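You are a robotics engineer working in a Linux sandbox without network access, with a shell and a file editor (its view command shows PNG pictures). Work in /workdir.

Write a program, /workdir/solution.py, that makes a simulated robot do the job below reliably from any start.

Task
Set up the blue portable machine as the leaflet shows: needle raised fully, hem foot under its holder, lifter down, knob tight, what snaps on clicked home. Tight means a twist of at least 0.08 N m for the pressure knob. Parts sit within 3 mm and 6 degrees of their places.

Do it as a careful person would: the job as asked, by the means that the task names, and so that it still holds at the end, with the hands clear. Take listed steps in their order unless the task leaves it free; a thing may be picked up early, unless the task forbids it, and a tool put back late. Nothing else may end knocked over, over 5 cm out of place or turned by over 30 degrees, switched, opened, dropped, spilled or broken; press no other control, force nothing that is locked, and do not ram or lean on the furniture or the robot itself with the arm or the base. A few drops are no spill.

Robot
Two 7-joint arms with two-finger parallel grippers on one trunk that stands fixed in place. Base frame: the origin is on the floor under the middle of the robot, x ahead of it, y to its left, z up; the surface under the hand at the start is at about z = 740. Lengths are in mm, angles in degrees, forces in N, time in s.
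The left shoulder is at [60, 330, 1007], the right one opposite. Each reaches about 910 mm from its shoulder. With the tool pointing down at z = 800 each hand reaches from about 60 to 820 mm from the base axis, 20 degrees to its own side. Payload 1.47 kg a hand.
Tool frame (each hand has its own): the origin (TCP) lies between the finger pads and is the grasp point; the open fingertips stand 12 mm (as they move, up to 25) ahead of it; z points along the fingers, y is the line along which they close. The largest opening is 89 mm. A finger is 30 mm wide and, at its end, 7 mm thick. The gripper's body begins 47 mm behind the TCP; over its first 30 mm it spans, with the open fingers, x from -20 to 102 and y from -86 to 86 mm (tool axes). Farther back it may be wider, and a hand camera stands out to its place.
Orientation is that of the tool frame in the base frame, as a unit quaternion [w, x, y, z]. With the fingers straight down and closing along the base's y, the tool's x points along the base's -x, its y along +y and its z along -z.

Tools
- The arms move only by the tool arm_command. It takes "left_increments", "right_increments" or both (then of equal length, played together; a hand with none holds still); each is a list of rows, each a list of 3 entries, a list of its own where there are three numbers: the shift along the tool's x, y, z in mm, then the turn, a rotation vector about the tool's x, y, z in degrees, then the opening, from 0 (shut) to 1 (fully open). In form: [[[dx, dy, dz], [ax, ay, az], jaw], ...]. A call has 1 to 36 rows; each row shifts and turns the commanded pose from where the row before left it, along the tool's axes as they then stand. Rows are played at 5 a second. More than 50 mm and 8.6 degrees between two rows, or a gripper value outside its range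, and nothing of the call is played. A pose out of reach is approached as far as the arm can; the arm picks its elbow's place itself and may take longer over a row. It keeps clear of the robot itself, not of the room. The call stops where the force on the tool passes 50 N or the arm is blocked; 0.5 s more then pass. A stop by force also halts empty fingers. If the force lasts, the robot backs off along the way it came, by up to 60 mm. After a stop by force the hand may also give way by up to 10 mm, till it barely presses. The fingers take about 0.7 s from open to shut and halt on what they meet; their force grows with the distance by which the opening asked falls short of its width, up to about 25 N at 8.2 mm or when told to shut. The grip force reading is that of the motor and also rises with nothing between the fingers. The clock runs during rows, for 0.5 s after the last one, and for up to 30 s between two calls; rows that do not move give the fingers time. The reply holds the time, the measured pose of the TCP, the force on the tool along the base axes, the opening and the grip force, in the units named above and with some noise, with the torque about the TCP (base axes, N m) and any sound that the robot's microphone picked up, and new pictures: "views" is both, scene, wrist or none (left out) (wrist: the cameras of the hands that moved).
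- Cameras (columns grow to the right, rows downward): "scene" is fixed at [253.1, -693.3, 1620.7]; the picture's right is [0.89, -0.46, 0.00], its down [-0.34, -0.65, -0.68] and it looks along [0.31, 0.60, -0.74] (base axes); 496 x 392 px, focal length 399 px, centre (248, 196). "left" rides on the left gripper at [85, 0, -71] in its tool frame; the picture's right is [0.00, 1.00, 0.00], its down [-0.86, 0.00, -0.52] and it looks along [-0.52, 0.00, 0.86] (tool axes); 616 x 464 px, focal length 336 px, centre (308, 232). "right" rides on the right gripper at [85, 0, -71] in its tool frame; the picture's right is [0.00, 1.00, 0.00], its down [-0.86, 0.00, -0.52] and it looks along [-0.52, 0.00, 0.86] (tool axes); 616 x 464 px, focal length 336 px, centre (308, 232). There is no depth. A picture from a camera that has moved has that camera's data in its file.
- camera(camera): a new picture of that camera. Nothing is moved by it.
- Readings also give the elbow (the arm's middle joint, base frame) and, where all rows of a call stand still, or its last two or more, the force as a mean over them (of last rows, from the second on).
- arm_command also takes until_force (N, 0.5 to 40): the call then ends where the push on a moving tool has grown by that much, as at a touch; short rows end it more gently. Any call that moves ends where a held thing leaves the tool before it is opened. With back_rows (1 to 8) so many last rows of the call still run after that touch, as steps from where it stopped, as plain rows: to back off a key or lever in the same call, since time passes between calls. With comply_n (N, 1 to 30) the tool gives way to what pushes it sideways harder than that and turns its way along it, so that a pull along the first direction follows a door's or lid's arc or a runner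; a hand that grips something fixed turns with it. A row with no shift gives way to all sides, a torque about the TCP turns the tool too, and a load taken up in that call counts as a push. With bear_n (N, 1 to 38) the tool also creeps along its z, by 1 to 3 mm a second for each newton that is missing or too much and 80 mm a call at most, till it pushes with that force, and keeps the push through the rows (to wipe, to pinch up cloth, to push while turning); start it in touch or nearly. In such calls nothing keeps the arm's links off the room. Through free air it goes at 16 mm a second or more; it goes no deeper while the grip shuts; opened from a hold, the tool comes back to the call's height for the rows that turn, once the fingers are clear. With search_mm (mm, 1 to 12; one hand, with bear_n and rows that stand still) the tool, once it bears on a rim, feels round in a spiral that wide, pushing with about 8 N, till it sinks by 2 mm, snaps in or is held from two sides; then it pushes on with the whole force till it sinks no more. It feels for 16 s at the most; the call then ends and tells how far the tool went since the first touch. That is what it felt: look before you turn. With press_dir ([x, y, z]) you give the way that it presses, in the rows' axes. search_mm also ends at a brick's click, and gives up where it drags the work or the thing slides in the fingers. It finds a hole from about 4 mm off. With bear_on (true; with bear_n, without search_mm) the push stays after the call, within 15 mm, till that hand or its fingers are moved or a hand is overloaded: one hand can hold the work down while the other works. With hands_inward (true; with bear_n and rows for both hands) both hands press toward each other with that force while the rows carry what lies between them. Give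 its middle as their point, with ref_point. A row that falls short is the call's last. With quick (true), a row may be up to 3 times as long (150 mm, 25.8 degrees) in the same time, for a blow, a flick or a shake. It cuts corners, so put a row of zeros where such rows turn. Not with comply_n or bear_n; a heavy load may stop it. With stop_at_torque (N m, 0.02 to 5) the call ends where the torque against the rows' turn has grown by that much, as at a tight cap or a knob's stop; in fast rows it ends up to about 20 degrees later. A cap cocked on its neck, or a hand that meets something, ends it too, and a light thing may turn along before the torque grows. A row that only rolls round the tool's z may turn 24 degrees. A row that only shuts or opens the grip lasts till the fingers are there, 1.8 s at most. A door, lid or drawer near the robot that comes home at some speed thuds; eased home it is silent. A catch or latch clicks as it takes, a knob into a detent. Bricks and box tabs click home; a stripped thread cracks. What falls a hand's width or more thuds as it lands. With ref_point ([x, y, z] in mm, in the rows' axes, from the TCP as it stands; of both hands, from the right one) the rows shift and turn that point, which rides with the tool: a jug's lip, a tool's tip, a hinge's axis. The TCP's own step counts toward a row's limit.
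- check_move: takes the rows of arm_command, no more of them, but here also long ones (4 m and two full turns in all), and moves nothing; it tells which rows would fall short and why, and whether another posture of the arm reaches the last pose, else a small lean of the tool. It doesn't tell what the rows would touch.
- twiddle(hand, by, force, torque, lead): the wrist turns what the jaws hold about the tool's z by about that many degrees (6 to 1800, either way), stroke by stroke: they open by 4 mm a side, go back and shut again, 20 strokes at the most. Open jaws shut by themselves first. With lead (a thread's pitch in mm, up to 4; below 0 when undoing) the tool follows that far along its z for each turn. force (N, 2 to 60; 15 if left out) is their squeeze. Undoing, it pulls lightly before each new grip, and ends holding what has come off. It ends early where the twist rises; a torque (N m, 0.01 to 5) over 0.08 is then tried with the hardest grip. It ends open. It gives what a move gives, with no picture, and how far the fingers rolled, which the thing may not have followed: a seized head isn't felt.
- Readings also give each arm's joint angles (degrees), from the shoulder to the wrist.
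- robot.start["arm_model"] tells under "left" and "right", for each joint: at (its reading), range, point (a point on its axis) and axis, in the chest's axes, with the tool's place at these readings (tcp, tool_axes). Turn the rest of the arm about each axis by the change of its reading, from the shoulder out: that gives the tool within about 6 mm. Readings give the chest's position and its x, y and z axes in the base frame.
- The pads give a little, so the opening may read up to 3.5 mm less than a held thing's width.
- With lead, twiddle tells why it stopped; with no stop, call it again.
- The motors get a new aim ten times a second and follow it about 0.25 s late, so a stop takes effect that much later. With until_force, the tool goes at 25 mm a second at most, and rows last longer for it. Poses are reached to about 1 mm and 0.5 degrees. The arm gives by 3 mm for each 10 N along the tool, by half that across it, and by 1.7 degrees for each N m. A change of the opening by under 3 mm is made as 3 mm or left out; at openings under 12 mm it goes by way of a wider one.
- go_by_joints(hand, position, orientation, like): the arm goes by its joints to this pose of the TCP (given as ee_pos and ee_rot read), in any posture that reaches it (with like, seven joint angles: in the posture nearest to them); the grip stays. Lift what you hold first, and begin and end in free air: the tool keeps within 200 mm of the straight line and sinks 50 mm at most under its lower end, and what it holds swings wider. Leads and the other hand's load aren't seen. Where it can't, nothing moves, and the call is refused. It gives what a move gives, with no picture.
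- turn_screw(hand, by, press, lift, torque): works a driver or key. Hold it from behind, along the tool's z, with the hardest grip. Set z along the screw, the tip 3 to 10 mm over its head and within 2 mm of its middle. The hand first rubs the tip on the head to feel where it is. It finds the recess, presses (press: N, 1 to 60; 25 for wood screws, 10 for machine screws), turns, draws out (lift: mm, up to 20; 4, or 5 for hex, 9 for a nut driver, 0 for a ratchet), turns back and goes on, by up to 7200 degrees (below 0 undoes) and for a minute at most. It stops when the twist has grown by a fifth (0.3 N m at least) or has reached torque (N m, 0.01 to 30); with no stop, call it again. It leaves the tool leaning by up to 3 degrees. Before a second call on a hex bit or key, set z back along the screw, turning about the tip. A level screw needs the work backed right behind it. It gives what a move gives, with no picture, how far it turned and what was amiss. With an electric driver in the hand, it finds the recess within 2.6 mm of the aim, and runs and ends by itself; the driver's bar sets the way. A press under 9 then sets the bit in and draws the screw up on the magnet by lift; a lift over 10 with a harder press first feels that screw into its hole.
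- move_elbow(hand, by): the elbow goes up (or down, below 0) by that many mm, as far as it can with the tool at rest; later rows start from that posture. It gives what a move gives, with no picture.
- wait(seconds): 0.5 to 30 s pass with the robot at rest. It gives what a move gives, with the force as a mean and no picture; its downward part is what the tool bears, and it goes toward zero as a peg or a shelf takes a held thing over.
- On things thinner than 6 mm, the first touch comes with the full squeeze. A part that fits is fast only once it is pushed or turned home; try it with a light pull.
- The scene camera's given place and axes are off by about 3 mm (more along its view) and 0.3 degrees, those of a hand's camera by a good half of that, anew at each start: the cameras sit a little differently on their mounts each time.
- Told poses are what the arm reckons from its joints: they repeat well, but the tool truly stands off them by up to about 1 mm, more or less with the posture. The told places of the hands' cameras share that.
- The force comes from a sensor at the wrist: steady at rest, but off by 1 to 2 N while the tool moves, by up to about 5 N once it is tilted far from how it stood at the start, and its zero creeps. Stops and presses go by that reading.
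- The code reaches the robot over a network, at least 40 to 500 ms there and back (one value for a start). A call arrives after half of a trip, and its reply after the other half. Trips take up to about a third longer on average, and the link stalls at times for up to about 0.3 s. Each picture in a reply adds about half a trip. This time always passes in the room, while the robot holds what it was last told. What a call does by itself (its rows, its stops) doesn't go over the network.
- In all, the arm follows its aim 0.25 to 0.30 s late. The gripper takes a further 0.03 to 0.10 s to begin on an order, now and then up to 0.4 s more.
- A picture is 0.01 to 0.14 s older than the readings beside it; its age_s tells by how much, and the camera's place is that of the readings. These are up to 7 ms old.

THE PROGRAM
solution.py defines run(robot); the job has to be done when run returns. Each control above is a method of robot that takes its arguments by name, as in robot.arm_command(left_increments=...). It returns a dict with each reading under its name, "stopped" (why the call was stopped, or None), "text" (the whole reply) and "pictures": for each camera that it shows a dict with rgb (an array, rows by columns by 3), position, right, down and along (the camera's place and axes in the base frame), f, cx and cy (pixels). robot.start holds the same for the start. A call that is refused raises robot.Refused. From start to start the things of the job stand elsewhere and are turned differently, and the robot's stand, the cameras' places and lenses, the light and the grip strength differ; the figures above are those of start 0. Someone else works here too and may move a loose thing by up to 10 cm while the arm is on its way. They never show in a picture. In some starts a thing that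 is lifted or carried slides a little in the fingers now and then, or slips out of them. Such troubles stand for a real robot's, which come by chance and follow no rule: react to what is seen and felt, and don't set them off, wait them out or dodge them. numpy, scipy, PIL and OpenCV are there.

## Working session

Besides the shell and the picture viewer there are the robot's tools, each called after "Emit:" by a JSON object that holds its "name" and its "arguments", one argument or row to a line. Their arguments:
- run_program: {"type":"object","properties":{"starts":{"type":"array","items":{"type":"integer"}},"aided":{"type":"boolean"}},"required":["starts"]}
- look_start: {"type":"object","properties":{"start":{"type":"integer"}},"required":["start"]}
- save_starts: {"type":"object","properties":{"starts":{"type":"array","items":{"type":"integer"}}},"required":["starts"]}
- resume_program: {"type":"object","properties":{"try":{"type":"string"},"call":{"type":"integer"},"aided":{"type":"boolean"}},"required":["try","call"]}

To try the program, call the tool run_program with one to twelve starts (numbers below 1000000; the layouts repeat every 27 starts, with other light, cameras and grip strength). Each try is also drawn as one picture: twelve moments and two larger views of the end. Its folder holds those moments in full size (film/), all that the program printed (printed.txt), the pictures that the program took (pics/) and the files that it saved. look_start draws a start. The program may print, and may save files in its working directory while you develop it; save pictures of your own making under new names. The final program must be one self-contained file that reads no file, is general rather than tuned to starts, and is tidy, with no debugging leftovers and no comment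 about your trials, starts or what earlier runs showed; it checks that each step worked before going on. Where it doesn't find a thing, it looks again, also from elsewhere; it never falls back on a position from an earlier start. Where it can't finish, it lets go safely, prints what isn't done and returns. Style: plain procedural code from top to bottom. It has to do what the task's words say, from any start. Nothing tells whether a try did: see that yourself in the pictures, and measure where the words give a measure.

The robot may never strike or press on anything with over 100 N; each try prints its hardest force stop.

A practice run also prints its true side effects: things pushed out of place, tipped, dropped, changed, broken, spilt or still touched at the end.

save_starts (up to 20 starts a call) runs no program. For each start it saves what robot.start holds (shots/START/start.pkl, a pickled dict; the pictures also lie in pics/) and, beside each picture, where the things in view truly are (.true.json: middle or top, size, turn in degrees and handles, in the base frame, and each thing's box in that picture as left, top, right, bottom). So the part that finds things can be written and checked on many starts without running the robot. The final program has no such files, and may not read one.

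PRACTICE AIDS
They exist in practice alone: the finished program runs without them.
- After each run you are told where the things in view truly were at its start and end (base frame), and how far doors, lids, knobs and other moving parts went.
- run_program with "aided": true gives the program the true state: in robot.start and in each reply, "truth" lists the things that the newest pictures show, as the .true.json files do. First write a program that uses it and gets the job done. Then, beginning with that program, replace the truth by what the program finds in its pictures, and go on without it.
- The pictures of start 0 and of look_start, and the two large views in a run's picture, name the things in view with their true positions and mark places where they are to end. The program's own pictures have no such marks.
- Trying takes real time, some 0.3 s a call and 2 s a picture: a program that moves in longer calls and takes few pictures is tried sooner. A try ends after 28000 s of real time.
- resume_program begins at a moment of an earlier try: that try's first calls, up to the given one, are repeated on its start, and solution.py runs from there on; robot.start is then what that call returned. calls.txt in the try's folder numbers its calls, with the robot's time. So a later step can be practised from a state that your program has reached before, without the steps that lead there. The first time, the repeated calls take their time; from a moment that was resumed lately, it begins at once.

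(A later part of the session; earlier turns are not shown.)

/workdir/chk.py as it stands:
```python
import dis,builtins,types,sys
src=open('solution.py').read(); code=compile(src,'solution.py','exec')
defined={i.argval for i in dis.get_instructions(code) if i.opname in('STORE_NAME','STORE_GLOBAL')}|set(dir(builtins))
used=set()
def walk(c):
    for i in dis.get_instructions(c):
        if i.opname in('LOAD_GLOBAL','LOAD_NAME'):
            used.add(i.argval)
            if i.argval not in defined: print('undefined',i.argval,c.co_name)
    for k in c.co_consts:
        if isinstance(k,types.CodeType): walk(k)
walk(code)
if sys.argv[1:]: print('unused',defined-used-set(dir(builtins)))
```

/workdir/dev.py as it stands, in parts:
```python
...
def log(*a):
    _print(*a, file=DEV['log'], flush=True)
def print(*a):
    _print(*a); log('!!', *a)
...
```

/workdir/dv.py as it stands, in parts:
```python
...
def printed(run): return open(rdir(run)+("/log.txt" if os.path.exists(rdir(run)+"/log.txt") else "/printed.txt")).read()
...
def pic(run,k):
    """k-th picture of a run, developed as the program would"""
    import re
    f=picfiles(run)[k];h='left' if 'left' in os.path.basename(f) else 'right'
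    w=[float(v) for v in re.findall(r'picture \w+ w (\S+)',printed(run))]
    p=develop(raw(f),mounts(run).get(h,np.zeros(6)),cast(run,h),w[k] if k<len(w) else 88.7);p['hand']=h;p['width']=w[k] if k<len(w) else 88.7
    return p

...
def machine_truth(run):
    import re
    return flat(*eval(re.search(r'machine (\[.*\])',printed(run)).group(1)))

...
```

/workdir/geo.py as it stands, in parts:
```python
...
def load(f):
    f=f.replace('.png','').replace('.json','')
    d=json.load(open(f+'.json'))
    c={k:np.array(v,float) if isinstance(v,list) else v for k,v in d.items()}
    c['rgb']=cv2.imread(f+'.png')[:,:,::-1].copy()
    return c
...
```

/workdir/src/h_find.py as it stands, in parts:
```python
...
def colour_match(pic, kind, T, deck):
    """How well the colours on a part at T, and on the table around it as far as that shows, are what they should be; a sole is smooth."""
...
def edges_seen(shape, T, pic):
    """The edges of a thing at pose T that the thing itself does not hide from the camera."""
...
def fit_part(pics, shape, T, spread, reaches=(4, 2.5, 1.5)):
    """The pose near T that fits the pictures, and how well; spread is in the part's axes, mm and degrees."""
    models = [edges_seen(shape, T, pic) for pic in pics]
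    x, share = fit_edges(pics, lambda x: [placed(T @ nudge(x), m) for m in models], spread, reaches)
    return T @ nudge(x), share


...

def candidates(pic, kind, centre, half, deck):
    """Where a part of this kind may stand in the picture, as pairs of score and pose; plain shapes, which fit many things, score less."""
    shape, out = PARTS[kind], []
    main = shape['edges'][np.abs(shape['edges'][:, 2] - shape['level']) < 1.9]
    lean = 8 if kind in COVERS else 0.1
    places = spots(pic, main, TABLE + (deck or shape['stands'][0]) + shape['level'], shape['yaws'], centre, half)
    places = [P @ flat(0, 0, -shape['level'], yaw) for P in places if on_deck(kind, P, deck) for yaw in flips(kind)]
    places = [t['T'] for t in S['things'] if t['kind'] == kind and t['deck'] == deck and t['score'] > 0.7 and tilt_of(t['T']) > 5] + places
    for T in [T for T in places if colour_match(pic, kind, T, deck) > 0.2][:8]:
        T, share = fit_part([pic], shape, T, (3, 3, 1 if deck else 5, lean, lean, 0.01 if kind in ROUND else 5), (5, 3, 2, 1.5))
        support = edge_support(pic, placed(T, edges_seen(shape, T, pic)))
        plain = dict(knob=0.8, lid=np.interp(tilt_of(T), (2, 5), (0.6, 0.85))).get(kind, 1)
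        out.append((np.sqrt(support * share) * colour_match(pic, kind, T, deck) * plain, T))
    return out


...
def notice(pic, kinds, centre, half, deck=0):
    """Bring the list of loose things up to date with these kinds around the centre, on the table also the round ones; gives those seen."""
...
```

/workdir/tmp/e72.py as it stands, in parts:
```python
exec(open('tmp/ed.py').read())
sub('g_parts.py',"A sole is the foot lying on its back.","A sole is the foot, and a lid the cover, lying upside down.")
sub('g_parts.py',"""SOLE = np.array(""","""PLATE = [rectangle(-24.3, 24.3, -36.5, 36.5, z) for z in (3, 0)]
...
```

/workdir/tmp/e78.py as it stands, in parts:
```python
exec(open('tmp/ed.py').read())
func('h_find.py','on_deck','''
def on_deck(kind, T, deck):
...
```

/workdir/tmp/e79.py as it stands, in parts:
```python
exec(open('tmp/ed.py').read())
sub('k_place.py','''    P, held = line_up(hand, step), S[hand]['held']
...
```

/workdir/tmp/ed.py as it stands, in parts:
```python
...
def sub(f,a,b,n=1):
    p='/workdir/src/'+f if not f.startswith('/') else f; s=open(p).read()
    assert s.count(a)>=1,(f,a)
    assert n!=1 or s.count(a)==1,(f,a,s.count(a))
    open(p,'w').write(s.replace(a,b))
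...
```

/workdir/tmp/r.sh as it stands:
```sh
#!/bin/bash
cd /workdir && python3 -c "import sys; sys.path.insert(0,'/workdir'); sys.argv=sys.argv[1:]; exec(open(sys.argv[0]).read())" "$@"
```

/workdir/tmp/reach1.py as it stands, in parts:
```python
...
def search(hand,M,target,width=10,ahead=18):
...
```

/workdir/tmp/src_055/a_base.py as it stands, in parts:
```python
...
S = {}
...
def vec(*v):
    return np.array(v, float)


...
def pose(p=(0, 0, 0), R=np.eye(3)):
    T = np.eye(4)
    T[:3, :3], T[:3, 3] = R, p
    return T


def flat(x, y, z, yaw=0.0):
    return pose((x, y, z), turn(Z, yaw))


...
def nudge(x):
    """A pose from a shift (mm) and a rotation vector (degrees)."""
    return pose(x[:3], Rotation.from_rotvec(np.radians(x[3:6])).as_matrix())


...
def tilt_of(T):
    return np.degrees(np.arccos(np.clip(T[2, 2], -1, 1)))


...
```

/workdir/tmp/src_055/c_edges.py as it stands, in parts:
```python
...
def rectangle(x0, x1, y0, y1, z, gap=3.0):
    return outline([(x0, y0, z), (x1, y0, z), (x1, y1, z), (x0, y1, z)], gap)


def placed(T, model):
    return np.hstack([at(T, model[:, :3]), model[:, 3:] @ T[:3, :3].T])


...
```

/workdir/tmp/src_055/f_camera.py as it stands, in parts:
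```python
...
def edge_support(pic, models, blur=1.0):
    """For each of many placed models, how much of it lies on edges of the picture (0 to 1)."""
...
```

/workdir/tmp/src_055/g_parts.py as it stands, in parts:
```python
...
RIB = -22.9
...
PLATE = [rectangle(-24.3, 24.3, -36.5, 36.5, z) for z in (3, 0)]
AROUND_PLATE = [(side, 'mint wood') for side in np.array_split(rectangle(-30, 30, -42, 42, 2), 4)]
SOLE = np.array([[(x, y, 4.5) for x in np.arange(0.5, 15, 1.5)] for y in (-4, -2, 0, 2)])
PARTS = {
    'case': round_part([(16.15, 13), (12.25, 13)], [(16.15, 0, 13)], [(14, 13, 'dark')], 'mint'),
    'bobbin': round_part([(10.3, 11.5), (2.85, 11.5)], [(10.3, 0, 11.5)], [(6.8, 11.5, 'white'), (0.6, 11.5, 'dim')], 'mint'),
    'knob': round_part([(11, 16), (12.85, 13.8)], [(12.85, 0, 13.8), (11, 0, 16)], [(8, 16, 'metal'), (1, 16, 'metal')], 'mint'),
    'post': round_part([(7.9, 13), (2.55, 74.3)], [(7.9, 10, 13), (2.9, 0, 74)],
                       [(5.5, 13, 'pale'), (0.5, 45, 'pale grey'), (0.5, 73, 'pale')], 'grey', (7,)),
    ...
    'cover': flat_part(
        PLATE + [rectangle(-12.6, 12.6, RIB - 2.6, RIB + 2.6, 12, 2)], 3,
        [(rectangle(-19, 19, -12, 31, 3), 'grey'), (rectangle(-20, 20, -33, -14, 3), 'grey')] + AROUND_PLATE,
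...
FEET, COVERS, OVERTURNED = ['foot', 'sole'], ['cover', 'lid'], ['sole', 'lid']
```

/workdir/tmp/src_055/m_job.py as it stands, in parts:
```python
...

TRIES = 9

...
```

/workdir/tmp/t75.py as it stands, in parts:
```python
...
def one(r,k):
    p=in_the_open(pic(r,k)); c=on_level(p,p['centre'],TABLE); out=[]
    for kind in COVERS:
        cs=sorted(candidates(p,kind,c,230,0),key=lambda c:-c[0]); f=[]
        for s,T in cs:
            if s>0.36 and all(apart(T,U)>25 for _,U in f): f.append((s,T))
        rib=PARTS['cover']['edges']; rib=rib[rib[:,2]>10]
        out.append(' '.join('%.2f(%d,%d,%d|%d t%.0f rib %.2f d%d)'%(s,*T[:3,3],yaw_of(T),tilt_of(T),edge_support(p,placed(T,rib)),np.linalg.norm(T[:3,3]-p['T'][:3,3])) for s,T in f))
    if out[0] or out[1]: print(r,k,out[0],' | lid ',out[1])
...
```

```bash
cd /workdir && cat tmp/footpics.py; grep -n "P[0-9]* picture\|^notice\|^locate" runs/058_start75/log.txt | cut -c1-170 | head -60; grep -n "def edge_support" -A14 src/c_edges.py
```

```text
from dv import *
import re
def footpics():
    out=[]
    for d in sorted(glob.glob('runs/0[2-9][0-9]_*')):
        if not os.path.exists(d+'/log.txt'): continue
        r='%d.%s'%(int(d[5:8]),d.split('start')[1])
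        L=open(d+'/log.txt').read()
        i=L.find('fit hem foot')
        if i<0 or int(d[5:8])<25: continue
        L=L[i:]; j=L.find('=====',10); L=L[:j] if j>0 else L
        lines=L.split('\n')
        for k,l in enumerate(lines):
            m=re.search(r'P(\d+) picture',l)
            if m:
                tag=lines[k+1].split(' ')[0]
                out.append((r,int(m.group(1)),tag,lines[k+1],lines[k+2]))
    return out
def machine_at(r,k):
    L=printed(r); L=L[:L.find(' P%d picture'%k)]
    m=re.findall(r'marks .* M \[(.*)\] (\S+)',L)[-1]
    return flat(*map(float,m[0].split()),float(m[1]))
def rect(p,P,models=(),z=1.2,hx=26,hy=13,text=''):
    xs=np.arange(hx,-hx,-0.1); ys=np.arange(hy,-hy,-0.1)
    grid=np.stack(np.broadcast_arrays(xs[:,None],ys[None,:],z),-1)
    im=sample(p['rgb'],project(p,at(P,grid)),cv2.INTER_CUBIC)[:,:,::-1]
    im=np.clip(255*(im/255.*1.3)**0.75,0,255).astype(np.uint8).copy()
    for m in models:
        for x,y,_ in at(inv(P),on_level(p,project(p,m[:,:3]),P[2,3]+z)): cv2.circle(im,(int((hy-y)*10),int((hx-x)*10)),1,(0,255,0),-1)
    cv2.putText(im,text,(2,14),0,0.5,(0,255,255),1)
    return im
def sheet(ims,n):
    while len(ims)%n: ims.append(0*ims[0])
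    cv2.imwrite('tmp/o.png',np.vstack([np.hstack(ims[i:i+n]) for i in range(0,len(ims),n)]))
def allfoot(r):
    L=printed(r); i=L.find('fit hem foot'); L=L[i:]; j=L.find('=====',10); L=L[:j]
    lines=L.split('\n'); ims=[]
    for k,l in enumerate(lines):
        m=re.search(r'#(\d+) P(\d+) picture',l)
        if not m: continue
        n=int(m.group(2)); p=pic(r,n); lean=np.degrees(np.arccos(-p['tool'][2,2]))
        if lines[k+1].startswith('held') and lean>60:
            P=p['tool']@inv(hold(11,1,lean,2)['G'])
        elif lines[k+1].startswith('foot offset'):
            P=machine_at(r,n)@flat(47,0,BED)
        else: continue
        ims.append(rect(p,P,[placed(P,PARTS['foot']['edges'])],text='%s #%s w%.1f'%(r,m.group(1),p['width'])))
    return ims
9:  #6 P0 picture right w 88.9
10:notice 9.4s extension(466,-53,739|-109 0.98) lid(520,-113,742|166 0.73) knob(592,195,743|0 0.69) foot(482,209,755|-77 0.42)
16:  #9 P1 picture right w 88.9
17:notice 2.7s lid(521,-112,743|166 0.67)
23:  #12 P2 picture right w 88.9
24:notice 2.7s lid(521,-113,743|166 0.68)
40:  #26 P3 picture right w 88.9
41:notice 10.2s extension(465,-54,738|-109 0.98) cap(580,-381,746|0 0.88) lid(521,-112,745|166 0.70)
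54:  #37 P4 picture right w 88.9
55:notice 9.4s felt(522,-369,748|0 0.86) cover(520,-126,743|166 0.60)
61:  #42 P5 picture left w 88.9
62:notice 2.5s lid(521,-123,744|167 0.64)
80:  #56 P6 picture right w 88.9
81:notice 8.2s felt(522,-369,747|0 0.86) extension(465,-54,738|-109 0.98) cap(579,-381,747|0 0.88) cover(512,-144,743|167 0.65)
87:  #61 P7 picture left w 88.9
88:notice 2.4s lid(514,-141,744|167 0.66)
103:  #72 P8 picture right w 88.9
104:notice 9.3s felt(522,-368,748|0 0.87) felt(503,-429,752|0 0.91) cover(510,-159,744|168 0.62) extension(462,-64,739|71 0.98)
110:  #77 P9 picture right w 88.9
111:notice 2.3s cover(511,-158,743|168 0.63)
112:locate cover [ 511.2 -158.9  743.9   -2.3  -11.9  167.9] 0.79 
115:  #80 P10 picture right w 18.3
116:locate cover [ 511.2 -158.8  743.8   -1.4  -11.9  168. ] 0.77 
132:  #94 P11 picture right w 88.9
133:notice 2.1s cover(511,-157,743|168 0.70)
134:locate cover [ 511.5 -157.7  744.1   -1.1  -11.6  167.9] 0.84 
137:  #97 P12 picture right w 33.5
138:locate cover [ 511.4 -157.6  743.9   -2.9  -11.6  167.9] 0.75 
158:  #115 P13 picture left w 88.9
159:notice 2.5s lid(515,-154,744|168 0.66)
176:  #129 P14 picture right w 88.9
177:notice 8.7s felt(522,-368,748|0 0.87) felt(504,-431,748|0 0.91) cap(579,-381,748|0 0.88) cap(561,-443,747|0 0.88) lid(504,-172,745|168 0.66)
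195:  #145 P15 picture right w 88.9
196:notice 9.0s felt(522,-369,748|0 0.87) felt(503,-431,748|0 0.91) cap(579,-382,747|0 0.88) extension(465,-54,739|-109 0.98) lid(494,-185,745|166 0.69) extension(442,-10
212:  #159 P16 picture right w 88.9
213:notice 8.9s extension(465,-54,739|-108 0.98) felt(503,-429,749|0 0.91) felt(523,-368,747|0 0.87) cap(578,-381,747|0 0.88) cap(560,-442,746|0 0.88) lid(483,-194,743|16
226:  #170 P17 picture right w 88.9
227:notice 10.2s felt(522,-368,749|0 0.87) lid(456,-206,746|160 0.67) extension(460,-69,737|-109 0.47)
239:  #180 P18 picture right w 88.9
240:notice 8.8s felt(522,-368,749|0 0.87) lid(444,-210,745|157 0.68)
254:  #192 P19 picture right w 88.9
255:notice 9.6s felt(523,-368,748|0 0.87) felt(504,-431,748|0 0.91) extension(464,-55,739|-108 0.98) lid(428,-217,745|155 0.73)
268:  #202 P20 picture right w 88.9
269:notice 8.8s extension(465,-54,738|-108 0.98) felt(523,-368,748|0 0.87) cap(578,-382,746|0 0.88) lid(428,-214,744|154 0.76)
277:  #209 P21 picture left w 88.9
278:notice 2.6s lid(431,-214,745|155 0.76) case(500,-327,743|0 0.44)
279:locate lid [ 431.8 -214.4  745.3    1.9  -11.3  154.7] 1.00 
282:  #212 P22 picture left w 84.6
283:locate lid [ 430.1 -214.   747.     3.2  -13.3  155.3] 0.79 
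```

```bash
cd /workdir && cat dv.py | head -40; sed -n 1,104p src/c_edges.py | grep -n "def edge_support" -A12; grep -n "def edge_support" -A12 src/*.py; grep -h "^locate cover" runs/0[45]*/log.txt | awk '{gsub(/[\[\]]/," "); if ($6*$6+$7*$7>25) print}' | wc -l
```

```text
"""offline helpers"""
import json,glob,pickle,os,sys
import numpy as np,cv2
from geo import tile
def source(names=None):
    fs=sorted(glob.glob('/workdir/src/[a-y]_*.py'))
    return ''.join(open(f).read() for f in fs)
exec(compile(source(),'src','exec'))
def raw(f):
    f=f.replace('.png','').replace('.json','')
    d=json.load(open(f+'.json'));d['rgb']=cv2.imread(f+'.png')[:,:,::-1].copy();return d
def rawn(run,n,h='*'):
    return raw(glob.glob(f'/workdir/runs/{run:03d}_*/pics/{n:03d}_{h}.png')[0])
def simple(d,x=np.zeros(6)):
    u,s,vt=np.linalg.svd(np.array([d['right'],d['down'],d['along']]).T)
    return dict(rgb=d['rgb'],T=pose(d['position'],u@vt)@nudge(x),f=d['f'],centre=vec(d['cx']-.5,d['cy']-.5),soft=cv2.GaussianBlur(d['rgb'].astype(np.float32),(0,0),0.7),hidden=np.zeros(d['rgb'].shape[:2],np.uint8))
def show(pic,models=(),ctr=None,r=50,s=6,gain=1.2,text=None):
    if isinstance(models,np.ndarray): models=[models]
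    uvs=[project(pic,m[...,:3].reshape(-1,3)) for m in models]
    if r is None:
        o=np.zeros(2);size=(int(616*s),int(464*s))
    else:
        if ctr is None: ctr=(uvs[0].max(0)+uvs[0].min(0))/2
        o=np.round(ctr)-r;size=(int(2*r*s),int(2*r*s))
    im=cv2.warpAffine(pic['rgb'][:,:,::-1],np.array([[s,0,-o[0]*s],[0,s,-o[1]*s]],float),size,flags=cv2.INTER_CUBIC)
    im=np.clip(255*(im/255.*gain)**0.8,0,255).astype(np.uint8)
    for uv,col in zip(uvs,[(0,255,0),(255,0,255),(0,255,255),(255,255,0),(0,0,255)]*9):
        for p in np.clip((uv-o)*s,-9999,9999): cv2.circle(im,(int(round(p[0]*8)),int(round(p[1]*8))),8,col,-1,cv2.LINE_AA,3)
    if text: cv2.putText(im,str(text),(3,14),0,0.5,(0,255,255),1)
    return im
np.set_printoptions(precision=2,suppress=True,linewidth=160)
def rdir(run):
    if isinstance(run,str) and '.' in run: a,b=run.split('.'); return '/workdir/runs/%03d_start%d'%(int(a),int(b))
    return glob.glob('/workdir/runs/%03d_*'%int(run))[0]
def picfiles(run): return sorted([f for f in glob.glob(rdir(run)+'/pics/*.png') if not os.path.basename(f).startswith('000_')],key=lambda f:int(os.path.basename(f).split('_')[0]))
def printed(run): return open(rdir(run)+("/log.txt" if os.path.exists(rdir(run)+"/log.txt") else "/printed.txt")).read()
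def mounts(run):
    import re
    return {h:np.array(eval(v)) for h,v in re.findall(r'mount (\w+) (\[.*\])',printed(run))}
def pic(run,k):
src/f_camera.py:51:def edge_support(pic, models, blur=1.0):
src/f_camera.py-52-    """For each of many placed models, how much of it lies on edges of the picture (0 to 1)."""
src/f_camera.py-53-    image = np.log(cv2.GaussianBlur(pic['soft'], (0, 0), blur) + 20)
src/f_camera.py-54-    uv, along, normal = across(pic, models)
src/f_camera.py-55-    cross = np.linalg.norm(sample(image, uv + blur * normal) - sample(image, uv - blur * normal), axis=-1)
src/f_camera.py-56-    length = np.linalg.norm(sample(image, uv + blur * along) - sample(image, uv - blur * along), axis=-1)
src/f_camera.py-57-    return np.mean(np.tanh(np.maximum(cross - length, 0) / 0.2) * shows(pic, models[..., :3]), -1)
src/f_camera.py-58-
src/f_camera.py-59-
src/f_camera.py-60-def mount_error(pic):
src/f_camera.py-61-    """How the camera truly sits on the hand, from the outline of the open fingers; None if they are not clear."""
src/f_camera.py-62-    pic = dict(pic, T=MOUNT, hidden=0 * pic['hidden'])
src/f_camera.py-63-
91
```

```bash
cd /workdir && sed -n 40,60p dv.py; cat > tmp/t71.py <<'EOF'
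from dv import *
import re
RIBS=rectangle(-12.6, 12.6, RIB - 2.6, RIB + 2.6, 12, 2)
def rep(r):
    lines=printed(r).split('\n'); k=None
    for l in lines:
        m=re.search(r' P(\d+) picture',l)
        if m: k=int(m.group(1))
        m=re.match(r'locate cover \[(.*)\] (\S+)',l)
        if m:
            v=list(map(float,m.group(1).split()))
            if np.hypot(v[3],v[4])<6: continue
            p=pic(r,k)
            T=flat(*v[:3],v[5]); 
            best=max((fit_part([p],PARTS['cover'],T@nudge(vec(0,0,0,a,b,0)),(3,3,5,8,8,5),(5,3,2,1.5)) for a,b in ((v[3],v[4]),(0,0),(v[4],v[3]))),key=lambda f:f[1])
            T=best[0]
            print(r,k,np.round(v),'fit %.2f tilt %.1f'%(best[1],tilt_of(T)),'rib %.2f'%edge_support(p,placed(T,RIBS)),'all %.2f'%edge_support(p,placed(T,edges_seen(PARTS['cover'],T,p))),'d %.0f'%np.linalg.norm(p['T'][:3,3]-T[:3,3]))
for d in ['runs/058_start75']+sorted(glob.glob('runs/05[367]_*'))+sorted(glob.glob('runs/04[567]_*')):
    if not os.path.exists(d+'/log.txt'): continue
    try: rep('%d.%s'%(int(d[5:8]),d.split('start')[1]))
    except Exception as e: print(d,repr(e))
EOF
tmp/r.sh tmp/t71.py
```

```text
def pic(run,k):
    """k-th picture of a run, developed as the program would"""
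    import re
    f=picfiles(run)[k];h='left' if 'left' in os.path.basename(f) else 'right'
    w=[float(v) for v in re.findall(r'picture \w+ w (\S+)',printed(run))]
    p=develop(raw(f),mounts(run).get(h,np.zeros(6)),cast(run,h),w[k] if k<len(w) else 88.7);p['hand']=h;p['width']=w[k] if k<len(w) else 88.7
    return p

def truthof(run,k=None):
    """all things seen (latest) up to picture k"""
    T={}
    for f in sorted(glob.glob(rdir(run)+'/truth_*.json'),key=lambda f:int(f.split('_')[-1][:-5])):
        for t in json.load(open(f)):
            if not any(np.allclose(t['centre'],u['centre'],atol=2) for u in T.get(t['name'],[])): T.setdefault(t['name'],[]).append(t)
    return T
def machine_truth(run):
    import re
    return flat(*eval(re.search(r'machine (\[.*\])',printed(run)).group(1)))

import functools
@functools.lru_cache(None)
58.75 9 [ 511. -159.  744.   -2.  -12.  168.] fit 0.79 tilt 8.2 rib 0.08 all 0.51 d 211
58.75 10 [ 511. -159.  744.   -1.  -12.  168.] fit 0.75 tilt 8.0 rib 0.09 all 0.37 d 166
58.75 11 [ 512. -158.  744.   -1.  -12.  168.] fit 0.84 tilt 7.9 rib 0.13 all 0.58 d 212
58.75 12 [ 511. -158.  744.   -3.  -12.  168.] fit 0.69 tilt 11.8 rib 0.06 all 0.50 d 162
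53.62 16 [484. 394. 747.  -4.  -6. -96.] fit 0.79 tilt 6.7 rib 0.41 all 0.67 d 201
53.62 17 [484. 393. 746.  -3.  -7. -96.] fit 0.05 tilt 0.8 rib 0.02 all 0.03 d 165
53.67 16 [545. 272. 751. -33.   0. 170.] fit 0.96 tilt 21.1 rib 0.43 all 0.54 d 200
53.67 17 [545. 272. 751. -37.  -2. 169.] fit 0.86 tilt 20.6 rib 0.24 all 0.32 d 163
56.1 6 [623. 438. 749.  -8.   4.  -6.] fit 0.97 tilt 9.4 rib 0.93 all 0.81 d 209
56.1 7 [624. 437. 748.  -9.   3.  -6.] fit 0.84 tilt 7.4 rib 0.75 all 0.42 d 165
56.1 9 [522. 383. 753.   8.  21. -36.] fit 0.95 tilt 22.1 rib 0.90 all 0.81 d 207
56.1 10 [522. 383. 753.   7.  21. -36.] fit 0.97 tilt 21.9 rib 0.45 all 0.33 d 162
56.1 12 [439. 373. 749.  -3. -19. -22.] fit 0.92 tilt 21.3 rib 0.53 all 0.83 d 204
56.1 13 [439. 373. 749.  -4. -20. -22.] fit 0.95 tilt 21.0 rib 0.81 all 0.60 d 160
56.13 6 [547. 273. 749. -36.   0. 170.] fit 0.97 tilt 21.1 rib 0.70 all 0.65 d 203
56.13 7 [547. 273. 751. -37.  -2. 169.] fit 0.91 tilt 21.6 rib 0.47 all 0.41 d 160
56.18 11 [ 582.  212.  756.   13.   18. -106.] fit 0.97 tilt 19.4 rib 0.90 all 0.79 d 211
56.18 12 [ 582.  212.  756.   14.   19. -106.] fit 0.91 tilt 13.9 rib 0.50 all 0.35 d 165
56.19 9 [ 509.  438.  748.   -9.   -8. -125.] fit 0.94 tilt 9.6 rib 0.52 all 0.64 d 198
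56.19 10 [ 509.  437.  746.  -10.  -12. -125.] fit 0.89 tilt 12.0 rib 0.82 all 0.60 d 166
56.2 7 [422. 285. 745.  -8.   9. 157.] fit 0.97 tilt 8.4 rib 0.53 all 0.64 d 211
56.2 8 [422. 285. 745.  -8.   9. 157.] fit 0.81 tilt 7.6 rib 0.95 all 0.45 d 162
56.21 7 [668. 337. 751. -14.   8.  56.] fit 0.95 tilt 15.1 rib 0.74 all 0.68 d 209
56.21 8 [668. 337. 751. -15.   7.  56.] fit 0.78 tilt 16.8 rib 0.94 all 0.53 d 164
56.21 10 [605. 233. 755. -13.   3.  40.] fit 0.95 tilt 12.1 rib 0.92 all 0.66 d 205
56.21 11 [605. 233. 754. -14.   2.  39.] fit 0.76 tilt 10.9 rib 0.88 all 0.47 d 166
56.21 13 [557. 218. 750. -11.  10. 117.] fit 0.86 tilt 12.7 rib 0.70 all 0.78 d 206
56.21 14 [557. 218. 750.  -8.   9. 117.] fit 0.80 tilt 10.4 rib 0.90 all 0.50 d 162
57.75 17 [667. 339. 750. -13.   6.  57.] fit 0.92 tilt 13.9 rib 0.58 all 0.57 d 214
57.75 18 [667. 339. 751. -14.   6.  57.] fit 0.91 tilt 15.2 rib 0.93 all 0.51 d 168
57.75 35 [ 589.   -5.  806.    9.    4. -179.] fit 0.64 tilt 6.6 rib 0.43 all 0.58 d 214
57.83 17 [421. 286. 745.  -9.   8. 157.] fit 0.96 tilt 8.7 rib 0.51 all 0.64 d 211
57.83 18 [422. 286. 745.  -8.   9. 157.] fit 0.94 tilt 6.4 rib 0.88 all 0.42 d 161
45.35 16 [484. 392. 747.  -7.  -5. -97.] fit 0.84 tilt 7.5 rib 0.32 all 0.60 d 198
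45.35 17 [484. 392. 746.  -6. -10. -97.] fit 0.72 tilt 9.5 rib 0.75 all 0.50 d 163
45.44 16 [665. 276. 753.  -8.  -4. 138.] fit 0.91 tilt 7.4 rib 0.96 all 0.76 d 208
45.44 17 [666. 276. 750. -10.  -2. 137.] fit 0.85 tilt 7.7 rib 0.38 all 0.39 d 166
46.40 19 [547. 273. 751. -32.  -0. 170.] fit 0.98 tilt 21.5 rib 0.58 all 0.60 d 200
46.40 20 [547. 273. 751. -37.  -1. 169.] fit 0.80 tilt 21.4 rib 0.49 all 0.39 d 160
46.48 20 [667. 337. 752. -14.   9.  56.] fit 0.94 tilt 16.3 rib 0.81 all 0.79 d 208
46.48 21 [667. 337. 751. -14.   8.  56.] fit 0.79 tilt 16.8 rib 0.87 all 0.51 d 164
47.55 17 [623. 439. 748.  -8.   4.  -6.] fit 0.96 tilt 9.3 rib 0.90 all 0.75 d 209
47.55 18 [624. 439. 747.  -8.   2.  -6.] fit 0.75 tilt 8.5 rib 0.79 all 0.41 d 165
47.56 17 [422. 286. 744.  -7.   9. 158.] fit 0.94 tilt 7.9 rib 0.49 all 0.64 d 209
47.56 18 [422. 286. 745.  -8.   9. 157.] fit 0.76 tilt 8.4 rib 0.85 all 0.46 d 160
47.71 16 [664. 279. 751.  -8.  -3. 138.] fit 0.82 tilt 7.1 rib 0.94 all 0.73 d 211
47.71 17 [665. 279. 749.  -9.  -3. 138.] fit 0.81 tilt 8.0 rib 0.35 all 0.38 d 167
```

```bash
cd /workdir && cp -r src tmp/src_059 && python3 - <<'EOF'
exec(open('tmp/ed.py').read())
sub('g_parts.py',"""AROUND_PLATE = [""","""RIB_TOP = rectangle(-12.6, 12.6, RIB - 2.6, RIB + 2.6, 12, 2)
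AROUND_PLATE = [""")
sub('g_parts.py',"""        PLATE + [rectangle(-12.6, 12.6, RIB - 2.6, RIB + 2.6, 12, 2)], 3,""","""        PLATE + [RIB_TOP], 3,""")
sub('h_find.py','''def candidates(pic, kind, centre, half, deck):
    """Where a part of this kind may stand in the picture, as pairs of score and pose; plain shapes, which fit many things, score less."""''',
'''def credit(pic, kind, T):
    """How much a fit at T counts: plain shapes fit many things, and a fallen cover that lies tilted and shows no rib is upside down."""
    if kind == 'cover' and S['lost'] is not None and tilt_of(T) > 5:
        return np.interp(edge_support(pic, placed(T, RIB_TOP)), (0.15, 0.3), (0.7, 1))
    return dict(knob=0.8, lid=np.interp(tilt_of(T), (2, 5), (0.6, 0.85))).get(kind, 1)


def candidates(pic, kind, centre, half, deck):
    """Where a part of this kind may stand in the picture, as pairs of score and pose."""''')
sub('h_find.py','''        plain = dict(knob=0.8, lid=np.interp(tilt_of(T), (2, 5), (0.6, 0.85))).get(kind, 1)
        out.append((np.sqrt(support * share) * colour_match(pic, kind, T, deck) * plain, T))''','''        out.append((np.sqrt(support * share) * colour_match(pic, kind, T, deck) * credit(pic, kind, T), T))''')
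EOF
cat > tmp/t72.py <<'EOF'
from dv import *
st=pickle.load(open('/workdir/runs/057_start75/state_0101.pkl','rb'))
S.update(st); S['lost']=vec(0,0,0)
for r,k,c in (('58.75',4,(520,-126)),('58.75',6,(512,-144)),('58.75',8,(510,-159)),('58.75',9,(510,-159)),('58.75',11,(510,-159)),('56.1',9,(522,383)),('56.19',9,(509,438)),('53.62',16,(484,394)),('53.67',16,(545,272))):
    p=pic(r,k); S['things']=[]
    if r!='58.75': S['machine']=machine_truth(r) if 0 else flat(2000,0,740)
    f=notice(p,COVERS,vec(*c,740),60)
    print(r,k,[(t['kind'],t['T'][:3,3].round(),round(t['score'],2)) for t in f])
EOF
tmp/r.sh tmp/t72.py
```

```text
58.75 4 [('cover', array([ 519., -126.,  741.]), np.float64(0.59))]
58.75 6 [('cover', array([ 511., -144.,  742.]), np.float64(0.59))]
58.75 8 [('cover', array([ 510., -159.,  743.]), np.float64(0.6))]
58.75 9 [('lid', array([ 510., -159.,  741.]), np.float64(0.68))]
58.75 11 [('lid', array([ 511., -157.,  741.]), np.float64(0.73))]
56.1 9 []
56.19 9 []
53.62 16 []
53.67 16 []
```

```bash
cd /workdir && sed -i 's/^TRIES = 9/TRIES = 12/' src/m_job.py && sed -i "s/    if r!='58.75': S\['machine'\]=.*/    if r!='58.75': S['machine']=pickle.load(open(sorted(glob.glob(rdir(r)+'\/state_*'))[0],'rb'))['machine'] if glob.glob(rdir(r)+'\/state_*') else flat(620,0,740)/" tmp/t72.py && tmp/r.sh tmp/t72.py | tail -4; python3 build.py && python3 chk.py 1; head -60 solution.py; grep -n "print(" solution.py; awk 'length>160' solution.py | wc -l
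```

```text
56.1 9 [('bobbin', array([536., 318., 744.]), np.float64(1.0)), ('bobbin', array([479., 340., 743.]), np.float64(1.0)), ('case', array([571., 380., 744.]), np.float64(0.95)), ('cover', array([524., 382., 752.]), np.float64(0.61))]
56.19 9 [('case', array([500., 365., 744.]), np.float64(0.93)), ('cover', array([509., 438., 747.]), np.float64(0.76))]
53.62 16 [('cover', array([484., 393., 746.]), np.float64(0.72))]
53.67 16 [('bobbin', array([591., 293., 743.]), np.float64(1.0)), ('cover', array([545., 272., 749.]), np.float64(0.72))]
unused {'run'}
import contextlib
import heapq

import cv2
import numpy as np
from scipy.spatial.transform import Rotation

X, Y, Z = np.eye(3)
HANDS = ('left', 'right')
TABLE = 740.0
CHANCE = np.random.default_rng(0)
S = {}


class Trouble(Exception):
    """A step did not work out; the text says what was seen or felt."""


class Moved(Trouble):
    """The machine may have been shifted and has to be found anew."""


# ---------------------------------------------------------------- poses

def vec(*v):
    return np.array(v, float)


def unit(v):
    return np.asarray(v, float) / np.linalg.norm(v)


def turn(axis, deg):
    return Rotation.from_rotvec(unit(axis) * np.radians(deg)).as_matrix()


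def pose(p=(0, 0, 0), R=np.eye(3)):
    T = np.eye(4)
    T[:3, :3], T[:3, 3] = R, p
    return T


def flat(x, y, z, yaw=0.0):
    return pose((x, y, z), turn(Z, yaw))


def inv(T):
    return pose(-T[:3, :3].T @ T[:3, 3], T[:3, :3].T)


def at(T, p):
    return np.asarray(p, float) @ T[:3, :3].T + T[:3, 3]


def shifted(T, d):
    return pose(T[:3, 3] + d, T[:3, :3])


def swung(T, point, axis, deg):
    R = turn(axis, deg)
1188:        print('A view is left out:', trouble)
2054:            print('Trying again:', trouble)
2069:        print('Giving up: %s. Not done: %s.' % (trouble, ', '.join(job[0] for job in todo)))
2076:            print('While clearing the hands:', trouble)
0
```

```bash
cd /workdir && grep -n "S\['robot'\]\|Refused\|contextlib" solution.py; cat src/k_place.py src/l_controls.py
```

```text
1:import contextlib
368:        reply = note(S['robot'].arm_command(**{hand + '_increments': rows[k:k + 36]}, **options))
598:            reply = note(S['robot'].go_by_joints(hand=hand, position=T[:3, 3].tolist(), orientation=[w, x, y, z], like=joints.tolist()))
601:        except S['robot'].Refused:
764:    return develop(S['robot'].camera(camera=hand)['pictures'][hand], S[hand]['mount'], S[hand]['cast'], S[hand]['width'])
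1670:        with contextlib.suppress(Moved):
# ---------------------------------------------------------------- putting parts in place

def seat_way(step, T):
    """The poses from which the tool looks at a seat, stands over it, and is at it."""
    above = shifted(T, step['rise'] * Z)
    return [shifted(above, step['up'] * Z - step['back'] * ahead(T)), above, T]


def seat_options(step, hand, grip):
    seat, options = S['machine'] @ step['seat'] @ flat(0, step['slide'], 0), []
    straight = bearing(hand, seat[:3, 3]) - yaw_of(seat)
    for yaw in straight + np.arange(-60, 61, 10) if step['free'] else [0]:
        T = seat @ flat(0, 0, 0, yaw) @ grip['G']
        way = seat_way(step, T) + [swung(T, seat[:3, 3], Z, a) for a in step['swings']]
        options.append(dict(hand=hand, way=way, width=grip['width'] + 7, yaw=yaw, cost=0.4 * abs(yaw - straight) * step['free']))
    return options


def line_up(hand, step):
    """Bring the held part near its seat and measure both in one picture; gives the part's pose when it is there."""
    plan = begin_at(seat_options(step, hand, S[hand]['held']), 'the place of the ' + step['name'], False)
    find_marks(measure_held(hand, look(hand)), step['seat'][:3, 3])
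    step.update(plan=plan, grip=S[hand]['held']['grip'], clicks=S['clicks'])
    return S['machine'] @ step['seat'] @ flat(0, step['slide'], 0, plan['yaw'])


def height_over(hand, P):
    """How high the held part is over the pose P."""
    return (here(hand) @ inv(S[hand]['held']['G']))[2, 3] - P[2, 3]


def push_home(hand, T, direction, force):
    """Push along a direction with this force, going no farther beyond T than the arm gives under it."""
    feel(hand, shifted(here(hand), ((T[:3, 3] - here(hand)[:3, 3]) @ direction + 3 + 0.5 * force) * direction), force, step=1.5)


def gauge(hand, step, P):
    """Learn by touch how low the held part hangs, by standing it on the machine's top before its seat P."""
    held, start = S[hand]['held'], here(hand)
    spot = shifted(P, (TOP - step['seat'][2, 3]) * Z - 21 * S['machine'][:3, 0])
    T = spot @ held['G']
    go(hand, shifted(T, (start[2, 3] - T[2, 3]) * Z))
    if feel(hand, shifted(T, -(sunk(held) + 2) * Z), 3, step=2):
        held['G'] = shifted(held['G'], height_over(hand, spot) * Z)
    go(hand, shifted(spot @ held['G'], step['rise'] * Z), shifted(P @ held['G'], step['rise'] * Z), step=8)


def silent(step):
    """Whether a part that snaps on has not done so yet."""
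    return step['snaps'] and S['clicks'] == step['clicks']


def put_on(hand, step):
    """Lower the held part to its seat, feeling for the way in if it lands on a rim; push it home and leave it there."""
    P, held = line_up(hand, step), S[hand]['held']
    if hand_room(seat_way(step, P @ held['G']), held['width'], obstacles(), False) < -3:
        raise Trouble('the %s has tipped too far in the fingers' % step['name'])
    go(hand, shifted(P @ held['G'], step['rise'] * Z), rest=1)
    measure_held(hand, look(hand))
    if step['topples'] and (sunk(held) > 2.5 or S['setbacks']):
        gauge(hand, step, P)
    T = P @ held['G']
    go(hand, shifted(T, step['rise'] * Z), step=8)
    if not feel(hand, shifted(T, (step['entry'] + 3) * Z), 6):
        settle(hand, shifted(T, (step['entry'] + 3) * Z))
    S['placed'] = [(step['kind'], step['seat'] @ flat(0, step['slide'], 0))]
    for tries_left in (2, 1, 0):
        feel(hand, shifted(here(hand), (-step['past'] - sunk(held) - height_over(hand, P)) * Z), 6)
        if height_over(hand, P) < step['stuck'] or (step['snaps'] and not silent(step)):
            break
        if not tries_left:
            raise Trouble('the %s does not go in' % step['name'])
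        feel_round(hand)
    for k, force in enumerate(step['push']):
        if not k or silent(step):
            push_home(hand, shifted(T, -sunk(held) * Z), -Z, force)
    if step['topples'] and silent(step):
        raise Trouble('the %s does not click' % step['name'])
    let_go(hand, step['rise'] - height_over(hand, P) + sunk(held))
    go(hand, seat_way(step, T)[0])


def look_at_seat(step):
    """Gives the hand that left a part at its seat, and its picture of that place."""
    hand = step['plan']['hand']
    options = [o for o in seat_options(step, hand, step['grip']) if abs(o['yaw'] - step['plan']['yaw']) < 6]
    begin_at(options, 'the place of the ' + step['name'], False)
    if S[hand]['jaw'] < step['grip']['width']:
        jaws(hand, WIDEST)
    return hand, masked(look(hand), S['machine'], BODY[:int(step['seat'][2, 3] < 100)])


def inspect(step):
    """Look at a part that was left at its seat; gives the hand that did, and the part's pose in the seat's frame."""
    kind, high = step['kind'], min(step['stuck'], 11)
    spread = (1, 1.5, 2, 1, 1, 0.01 if kind in ROUND else 3)
    guesses = {(0, 0), (0, high / 2), (0, high), (step['slide'] / 2, 0), (step['slide'], 0)}
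    for last_look in (False, True):
        hand, pic = look_at_seat(step)
        seat = S['machine'] @ step['seat']
        fits = [fit_part([pic], PARTS[kind], seat @ flat(0, y, z), spread, (6, 4, 2.5, 1.5)) for y, z in guesses]
        Q, share = max(fits, key=lambda fit: fit[1] - 0.02 * abs(fit[0][2, 3] - seat[2, 3]))
        if share > 0.4:
            break
        if last_look:
            S['placed'] = []
            raise Trouble('the %s does not show in its place' % step['name'])
        find_machine()
    if apart(seat, Q) > 1.5:
        with contextlib.suppress(Moved):
            find_marks(masked(pic, Q, PARTS[kind]['boxes']), step['seat'][:3, 3])
    S['placed'] = [(kind, inv(S['machine']) @ Q)]
    return hand, inv(S['machine'] @ step['seat']) @ Q


def note_fitted(step, D):
    """Accept a part whose pose in its seat's frame is D, if that is near enough."""
    if np.linalg.norm(D[:2, 3]) > 2.8 or not -3 < D[2, 3] < 4.2 or (step['kind'] not in ROUND and abs(yaw_of(D)) > 5):
        raise Moved('the %s is not quite in its place' % step['name'])
    S['fitted'].append((step['kind'], step['seat'] @ flat(D[0, 3], D[1, 3], 0)))
    S.update(placed=[], things=[t for t in S['things'] if not t['deck']])


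def press_on(hand, step, force):
    """Press with the fingertips on the part at its seat; gives how high over its seat they found it."""
    gap, height = step['press']
    way = seat_way(step, corner_at(at(S['machine'] @ step['seat'], (0, 0, height - 1)), here(hand)[:3, :3], gap))
    S[hand]['jaw'], S[hand]['way'] = gap, way
    go(hand, way[0], way[1], step=12)
    feel(hand, way[2], 5, step=5)
    push_home(hand, way[2], -Z, force)
    high = here(hand)[2, 3] - way[2][2, 3] - 1
    go(hand, way[1], step=8)
    S[hand]['jaw'] = step['grip']['width'] + 7
    go(hand, seat_way(step, S['machine'] @ step['seat'] @ flat(0, 0, 0, step['plan']['yaw']) @ step['grip']['G'])[0])
    return high


def see_home(step):
    """Check a part at its seat, and press on it if it seems to stand high or has not clicked as it should."""
    hand, D = inspect(step)
    for force in (28, 36):
        if step['press'] and (silent(step) or D[2, 3] > 3) and np.linalg.norm(D[:2, 3]) < 4:
            high = press_on(hand, step, force if step['snaps'] else 10)
            hand, D = inspect(step)
            D[2, 3] = min(D[2, 3], high)
    if silent(step):
        raise Trouble('the %s does not click' % step['name'])
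    note_fitted(step, D)


def wrench(hand):
    """Force and torque on the tool, in its own axes."""
    return np.array([S[hand]['force'], S[hand]['torque']]) @ here(hand)[:3, :3]


def twist_on(hand, centre, idle):
    """The twist about the upright through centre that resists a clockwise turn; idle is the wrench of the open hand."""
    force, torque = (wrench(hand) - idle) @ here(hand)[:3, :3].T
    return (torque + np.cross(here(hand)[:3, 3] - centre, force) / 1000)[2]


def tighten(step):
    """Turn the knob on its stud, stroke by stroke, till two strokes in a row find it tight."""
    hand, D = inspect(step)
    half, width = step['swings'][0], step['grip']['width']
    P = S['machine'] @ step['seat'] @ flat(0, 0, 0, step['plan']['yaw'])
    middle, centre, high = P @ step['grip']['G'], P[:3, 3], np.clip(D[2, 3], 2, 8)
    way, angle, tight = seat_way(step, middle), 0, 0

    def arc_to(end):
        return [shifted(swung(middle, centre, Z, a), high * Z) for a in np.linspace(angle, end, int(abs(end - angle) / 8) + 2)[1:]]

    S[hand]['jaw'] = width + 8
    go(hand, way[1], step=12)
    if feel(hand, shifted(middle, high * Z), 6):
        raise Trouble('the fingers met something on their way to the knob')
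    for _ in range(45):
        go(hand, *arc_to(half), degrees=8.5, rest=2)
        angle, idle = half, wrench(hand)
        if abs(jaws(hand, 0) - width) > 4:
            raise Trouble('the knob is not between the fingers')
        held_back = glide(hand, *arc_to(-half), degrees=8.5, stop_at_torque=0.13)['stopped']
        for _ in range(5 if held_back else 0):
            glide(hand, swung(here(hand), centre, Z, -2), rest=3)
            if twist_on(hand, centre, idle) > 0.15:
                break
        tight = tight + 1 if held_back and twist_on(hand, centre, idle) > 0.12 else 0
        angle = wrap(yaw_of(here(hand) @ inv(middle)))
        high = max(2, high - (half - angle) / 450)
        jaws(hand, width + 8)
        if tight == 2:
            break
    lift(hand, step['rise'] - high, step=8)
    go(hand, way[1], way[0])
    if tight < 2:
        raise Trouble('the knob does not get tight')
    note_fitted(step, inspect(step)[1])


def push_along(step):
    """Push the extension along its rail with the side of the left fingers till it is flush with the bed."""
    _, D = inspect(step)
    for force in (5, 8):
        if D[1, 3] < 1.5:
            break
        M, options = S['machine'], []
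        side, left = at(M @ step['seat'], (10, 28.5, 16)), M[:3, 1]
        for lean in (0, 15, 30):
            for tilt in (20, 30, 40):
                T = corner_at(side, M[:3, :3] @ turn(X, -tilt) @ aim(0, lean), 0)
                clear = shifted(T, (D[1, 3] + 20) * left)
                options.append(dict(hand='left', way=[shifted(clear, 70 * Z), clear], T=T, width=0, cost=lean + abs(tilt - 30)))
        plan = begin_at(options, 'the side of the extension', False)
        jaws('left', 0)
        go('left', plan['way'][1], step=12)
        feel('left', plan['T'], force, step=2)
        go('left', *plan['way'][::-1], step=12)
        _, D = inspect(step)
    note_fitted(step, D)


def before_holder(hand, step, G):
    """Go to where the tool waits before the holder."""
    seat = S['machine'] @ step['seat']
    S[hand]['way'] = [here(hand), shifted(seat @ G, 7 * Z - 32 * seat[:3, 0])]
    go(hand, S[hand]['way'][1], rest=1)


def reach_under(hand, T):
    """Slide the fingers along the needle plate to T, under the machine's head; at a touch, come back a little and get into line."""
    forward = S['machine'][:3, 0]
    go(hand, shifted(T, -12 * forward), step=8, rest=2)
    if feel(hand, T, 3, step=1.5):
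        short = (T[:3, 3] - here(hand)[:3, 3]) @ forward
        if short > 3.5:
            raise Trouble('something is in the way under the holder')
        T = shifted(T, -(short + 0.7) * forward)
        glide(hand, T, rest=1)
    settle(hand, T, forward)


def slip_under(hand, step):
    """Slide the foot under its holder, toe to the front and heel raised so that the fingers clear the thumb screw, and leave it there."""
    line_up(hand, step)
    held, forward = S[hand]['held'], S['machine'][:3, 0]
    before_holder(hand, step, held['G'])
    find_marks(measure_held(hand, look(hand)), step['seat'][:3, 3])
    fingertips = at(held['G'], (-15, 0, tip_depth(held['width'])))
    S['placed'] = [('foot', step['seat'])]
    reach_under(hand, S['machine'] @ step['seat'] @ pose((-0.2, 0, max(2.4, 1.8 - fingertips[2])), turn(Y, -7)) @ held['G'])
    jaws(hand, held['width'] + 5)
    S[hand]['held'] = None
    go(hand, shifted(here(hand), 3 * Z - 3 * forward), shifted(here(hand), 4 * Z - 15 * forward), S[hand]['way'][1], step=5)
    go(hand, S[hand]['way'][0])


def foot_offset(pic, seat):
    """The foot's pose in its seat's frame, sought on a grid by its outline, its two dark bars and its tone, warmer than the plate's."""
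    plate = at(seat, [(x, y, 0) for x in range(6, 17, 2) for y in (-24, -20, -16, 16, 20, 24)])
    warm = np.clip((pic['tone'][..., 0] - np.median(sample(pic['tone'], project(pic, plate))[:, 0])) / 0.05, 0, 1)
    rim = outline([(x, y, 1.2) for x, y in FOOT_OUTLINE], 2)
    inner, core, outer = (rim[:, :3] + s * np.cross(Z, rim[:, 3:]) for s in (0.9, 2.5, -1.2))
    shifts = np.array([(x, y, 0) for x in np.arange(-14, 10.1, 0.5) for y in np.arange(-9, 9.1, 0.5)])
    moves, found = (shifts @ seat[:3, :3].T)[:, None], []
    for yaw in range(-30, 31, 2):
        P = seat @ flat(0, 0, 0, yaw)
        inside, outside = (sample(warm, project(pic, at(P, p) + moves)).mean(1) for p in (np.vstack([inner, core]), outer))
        bar, before, behind = (sample(pic['tone'], project(pic, at(P, FOOT_BARS + d * X) + moves))[..., 2] for d in (0, -1.8, 1.8))
        score = edge_support(pic, placed(P, PARTS['foot']['edges']) + np.dstack([moves, 0 * moves]), 0.7)
        score += inside - outside + 0.4 * np.tanh((before + behind) / 2 - bar).mean(1) - 0.004 * abs(yaw)
        found.append((score.max(), (inside - outside)[score.argmax()], flat(*shifts[score.argmax()], yaw)))
    _, contrast, D = max(found, key=lambda f: f[0])
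    if contrast < 0.39:
        S['placed'] = []
        raise Trouble('the foot does not show in its place')
    return D


def drag_foot(hand, step, D, shift):
    """Bear with the shut fingertips on the front of the foot, which lies at D, clear of the needle, and draw it along by shift."""
    seat = S['machine'] @ step['seat']
    G = corner_at(at(D, (min(-9, -10.5 - D[0, 3]), 0.5, 0)), aim(0, 78), 0)
    S[hand]['jaw'] = 0
    before_holder(hand, step, G)
    reach_under(hand, shifted(seat @ G, 7.5 * Z))
    feel(hand, shifted(here(hand), -8.5 * Z), 3, step=1.5)
    T = here(hand)
    glide(hand, T, T, shifted(T, seat[:3, :3] @ (shift + 0.4 * unit(shift))), step=3, rest=2, bear_n=3, press_dir=(-Z @ T[:3, :3]).tolist())
    glide(hand, shifted(here(hand), 9 * Z), step=3, rest=1)
    go(hand, shifted(here(hand), -15 * seat[:3, 0]), S[hand]['way'][0], step=10)


def push_foot(hand, step, D):
    """Find the bed by touch before the foot, which lies short of its seat at D, and push it on by its toe with the shut fingertips."""
    seat = S['machine'] @ step['seat']
    G, forward = corner_at(vec(-19.5, D[1, 3] - 0.6, 0), aim(0, 75), 0), seat[:3, 0]
    start = shifted(seat @ G, (D[0, 3] - 4) * forward)
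    S[hand]['jaw'] = 0
    before_holder(hand, step, G)
    go(hand, shifted(start, 7 * Z), step=8, rest=1)
    feel(hand, shifted(start, -3 * Z), 3, step=1.5)
    T = shifted(seat @ G, (here(hand)[2, 3] + 1.8 - start[2, 3]) * Z)
    glide(hand, shifted(T, (D[0, 3] - 4) * forward), rest=1)
    feel(hand, T, 4, step=1.5)
    go(hand, shifted(here(hand), 5 * Z - 10 * forward), S[hand]['way'][0], step=10)


def set_straight(step):
    """Check the foot under its holder and move it to its place while it lies off; if that does not help, draw it out to take it anew."""
    for tries_left in range(5, -1, -1):
        hand, pic = look_at_seat(step)
        find_marks(masked(pic, S['machine'] @ step['seat'], [(-24, 24, -11, 11, 0, 5)]), step['seat'][:3, 3], 0.25)
        D = foot_offset(pic, S['machine'] @ step['seat'])
        if abs(yaw_of(D)) > 7:
            break
        if abs(D[0, 3] + 0.2) < 1.9 and abs(D[1, 3]) < 1.2:
            return note_fitted(step, flat(*D[:3, 3]))
        if tries_left and abs(D[1, 3]) < 1.2 and D[0, 3] < 0:
            push_foot(hand, step, D)
        elif tries_left:
            drag_foot(hand, step, D, -vec(max(0, D[0, 3]), D[1, 3], 0))
    drag_foot(hand, step, D, -(46 + D[0, 3]) * X)
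    S.update(placed=[], lost=BED * Z)
    raise Trouble('the foot lay askew under its holder')


# ---------------------------------------------------------------- the wheel and the lifter

def mark_angle(pic):
    """The way that the red mark on the wheel's face points, from the back over the top, in degrees."""
    grid = np.array([(x, 0, z) for x in np.arange(-23, 23, 0.25) for z in np.arange(-23, 23, 0.25) if x * x + z * z < 23 ** 2])
    points = at(S['machine'], WHEEL - 5 * Y + grid)
    red = grid[(sample(pic['tone'], project(pic, points))[:, 0] > 0.6) & shows(pic, points)]
    if not 100 < len(red) < 1200:
        raise Trouble('the red mark of the wheel does not show')
    along = np.linalg.svd(red - red.mean(0), full_matrices=False)[2][0]
    x, _, z = along * np.sign(along @ red.mean(0))
    return np.degrees(np.arctan2(z, x))


def wheel_pose(lean, back=0):
    """The tool's pose with its fingers around the wheel and its camera before the wheel's face."""
    R = S['machine'][:3, :3] @ aim(0, lean, -90)
    return pose(at(S['machine'], WHEEL) - R[:, 2] * (13 + back), R)


def raise_needle():
    """Turn the wheel stroke by stroke, its top toward the front, till its red mark is on top."""
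    hand, stroke = 'right', 35
    options = [dict(hand=hand, way=[wheel_pose(lean, 55), wheel_pose(lean), wheel_pose(lean + stroke)], width=WIDEST, cost=0, lean=lean)
               for lean in range(-10, 66, 5)]
    first = lean = begin_at(options, 'the wheel', False)['lean']
    jaws(hand, WIDEST)
    find_marks(look(hand), WINDER)
    go(hand, wheel_pose(lean), step=10, rest=1)

    def roll_to(end):
        go(hand, *[wheel_pose(a) for a in np.linspace(lean, end, int(abs(end - lean) / 5) + 2)[1:]], rest=1)
        return end

    for _ in range(10):
        todo = (90 - mark_angle(look(hand)) + 90) % 360 - 90
        if abs(todo) < 3:
            break
        if not first - 8 < lean + todo < first + stroke + 4:
            lean = roll_to(first if todo > 0 else first + stroke)
        if not 50 < jaws(hand, 0) < 62:
            jaws(hand, WIDEST)
            break
        lean = roll_to(np.clip(lean + todo, first - 8, first + stroke + 4))
        jaws(hand, WIDEST)
    go(hand, wheel_pose(lean, 55), step=10)
    if abs(todo) >= 3:
        raise Trouble('the red mark of the wheel does not come to the top')


def paddle_at(angle):
    """The pose, in the room, of the lifter when it is turned down by this angle."""
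    return S['machine'] @ pose(LIFTER, turn(Y, -angle))


def lifter_angle(pic):
    points = np.array([(x, y, 3.5) for x in np.arange(-78, -57, 3) for y in np.arange(-8, 9, 4)])
    angles = np.arange(-10, 71, 2)
    red = np.array([coloured(pic, at(paddle_at(a), points), 'red') for a in angles])
    if red.max() < 0.4:
        raise Trouble('the lifter does not show')
    return angles[red > red.max() - 0.1].mean()


def lower_lifter():
    """Press the lifter's paddle down along its arc with the shut fingers."""
    options = []
    for hand in HANDS:
        for lean in (84, 88, 92):
            way = [corner_at(at(paddle_at(a), (-60, 0, 3)), S['machine'][:3, :3] @ aim(0, lean), 0) for a in (-8, 20, 48)]
            options.append(dict(hand=hand, way=[shifted(way[0], -70 * ahead(way[0]))] + way, width=0, cost=abs(lean - 88)))
    plan = begin_at(options, 'the lifter', False)
    hand, R = plan['hand'], plan['way'][0][:3, :3]
    jaws(hand, 0)
    go(hand, plan['way'][1], step=10)
    for angle in range(0, 49, 8):
        T = corner_at(at(paddle_at(angle), (-60, 0, 3)), R, 0)
        if feel(hand, T, 15):
            break
    blocked = angle < 48 or np.linalg.norm(here(hand)[:3, 3] - T[:3, 3]) > 5
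    go(hand, shifted(here(hand), 4 * Z - 6 * ahead(here(hand))), shifted(here(hand), 10 * Z - 40 * ahead(here(hand))), plan['way'][0], step=10)
    jaws(hand, WIDEST)
    if blocked or lifter_angle(look(hand)) < 35:
        raise Trouble('the lifter does not go all the way down')
```

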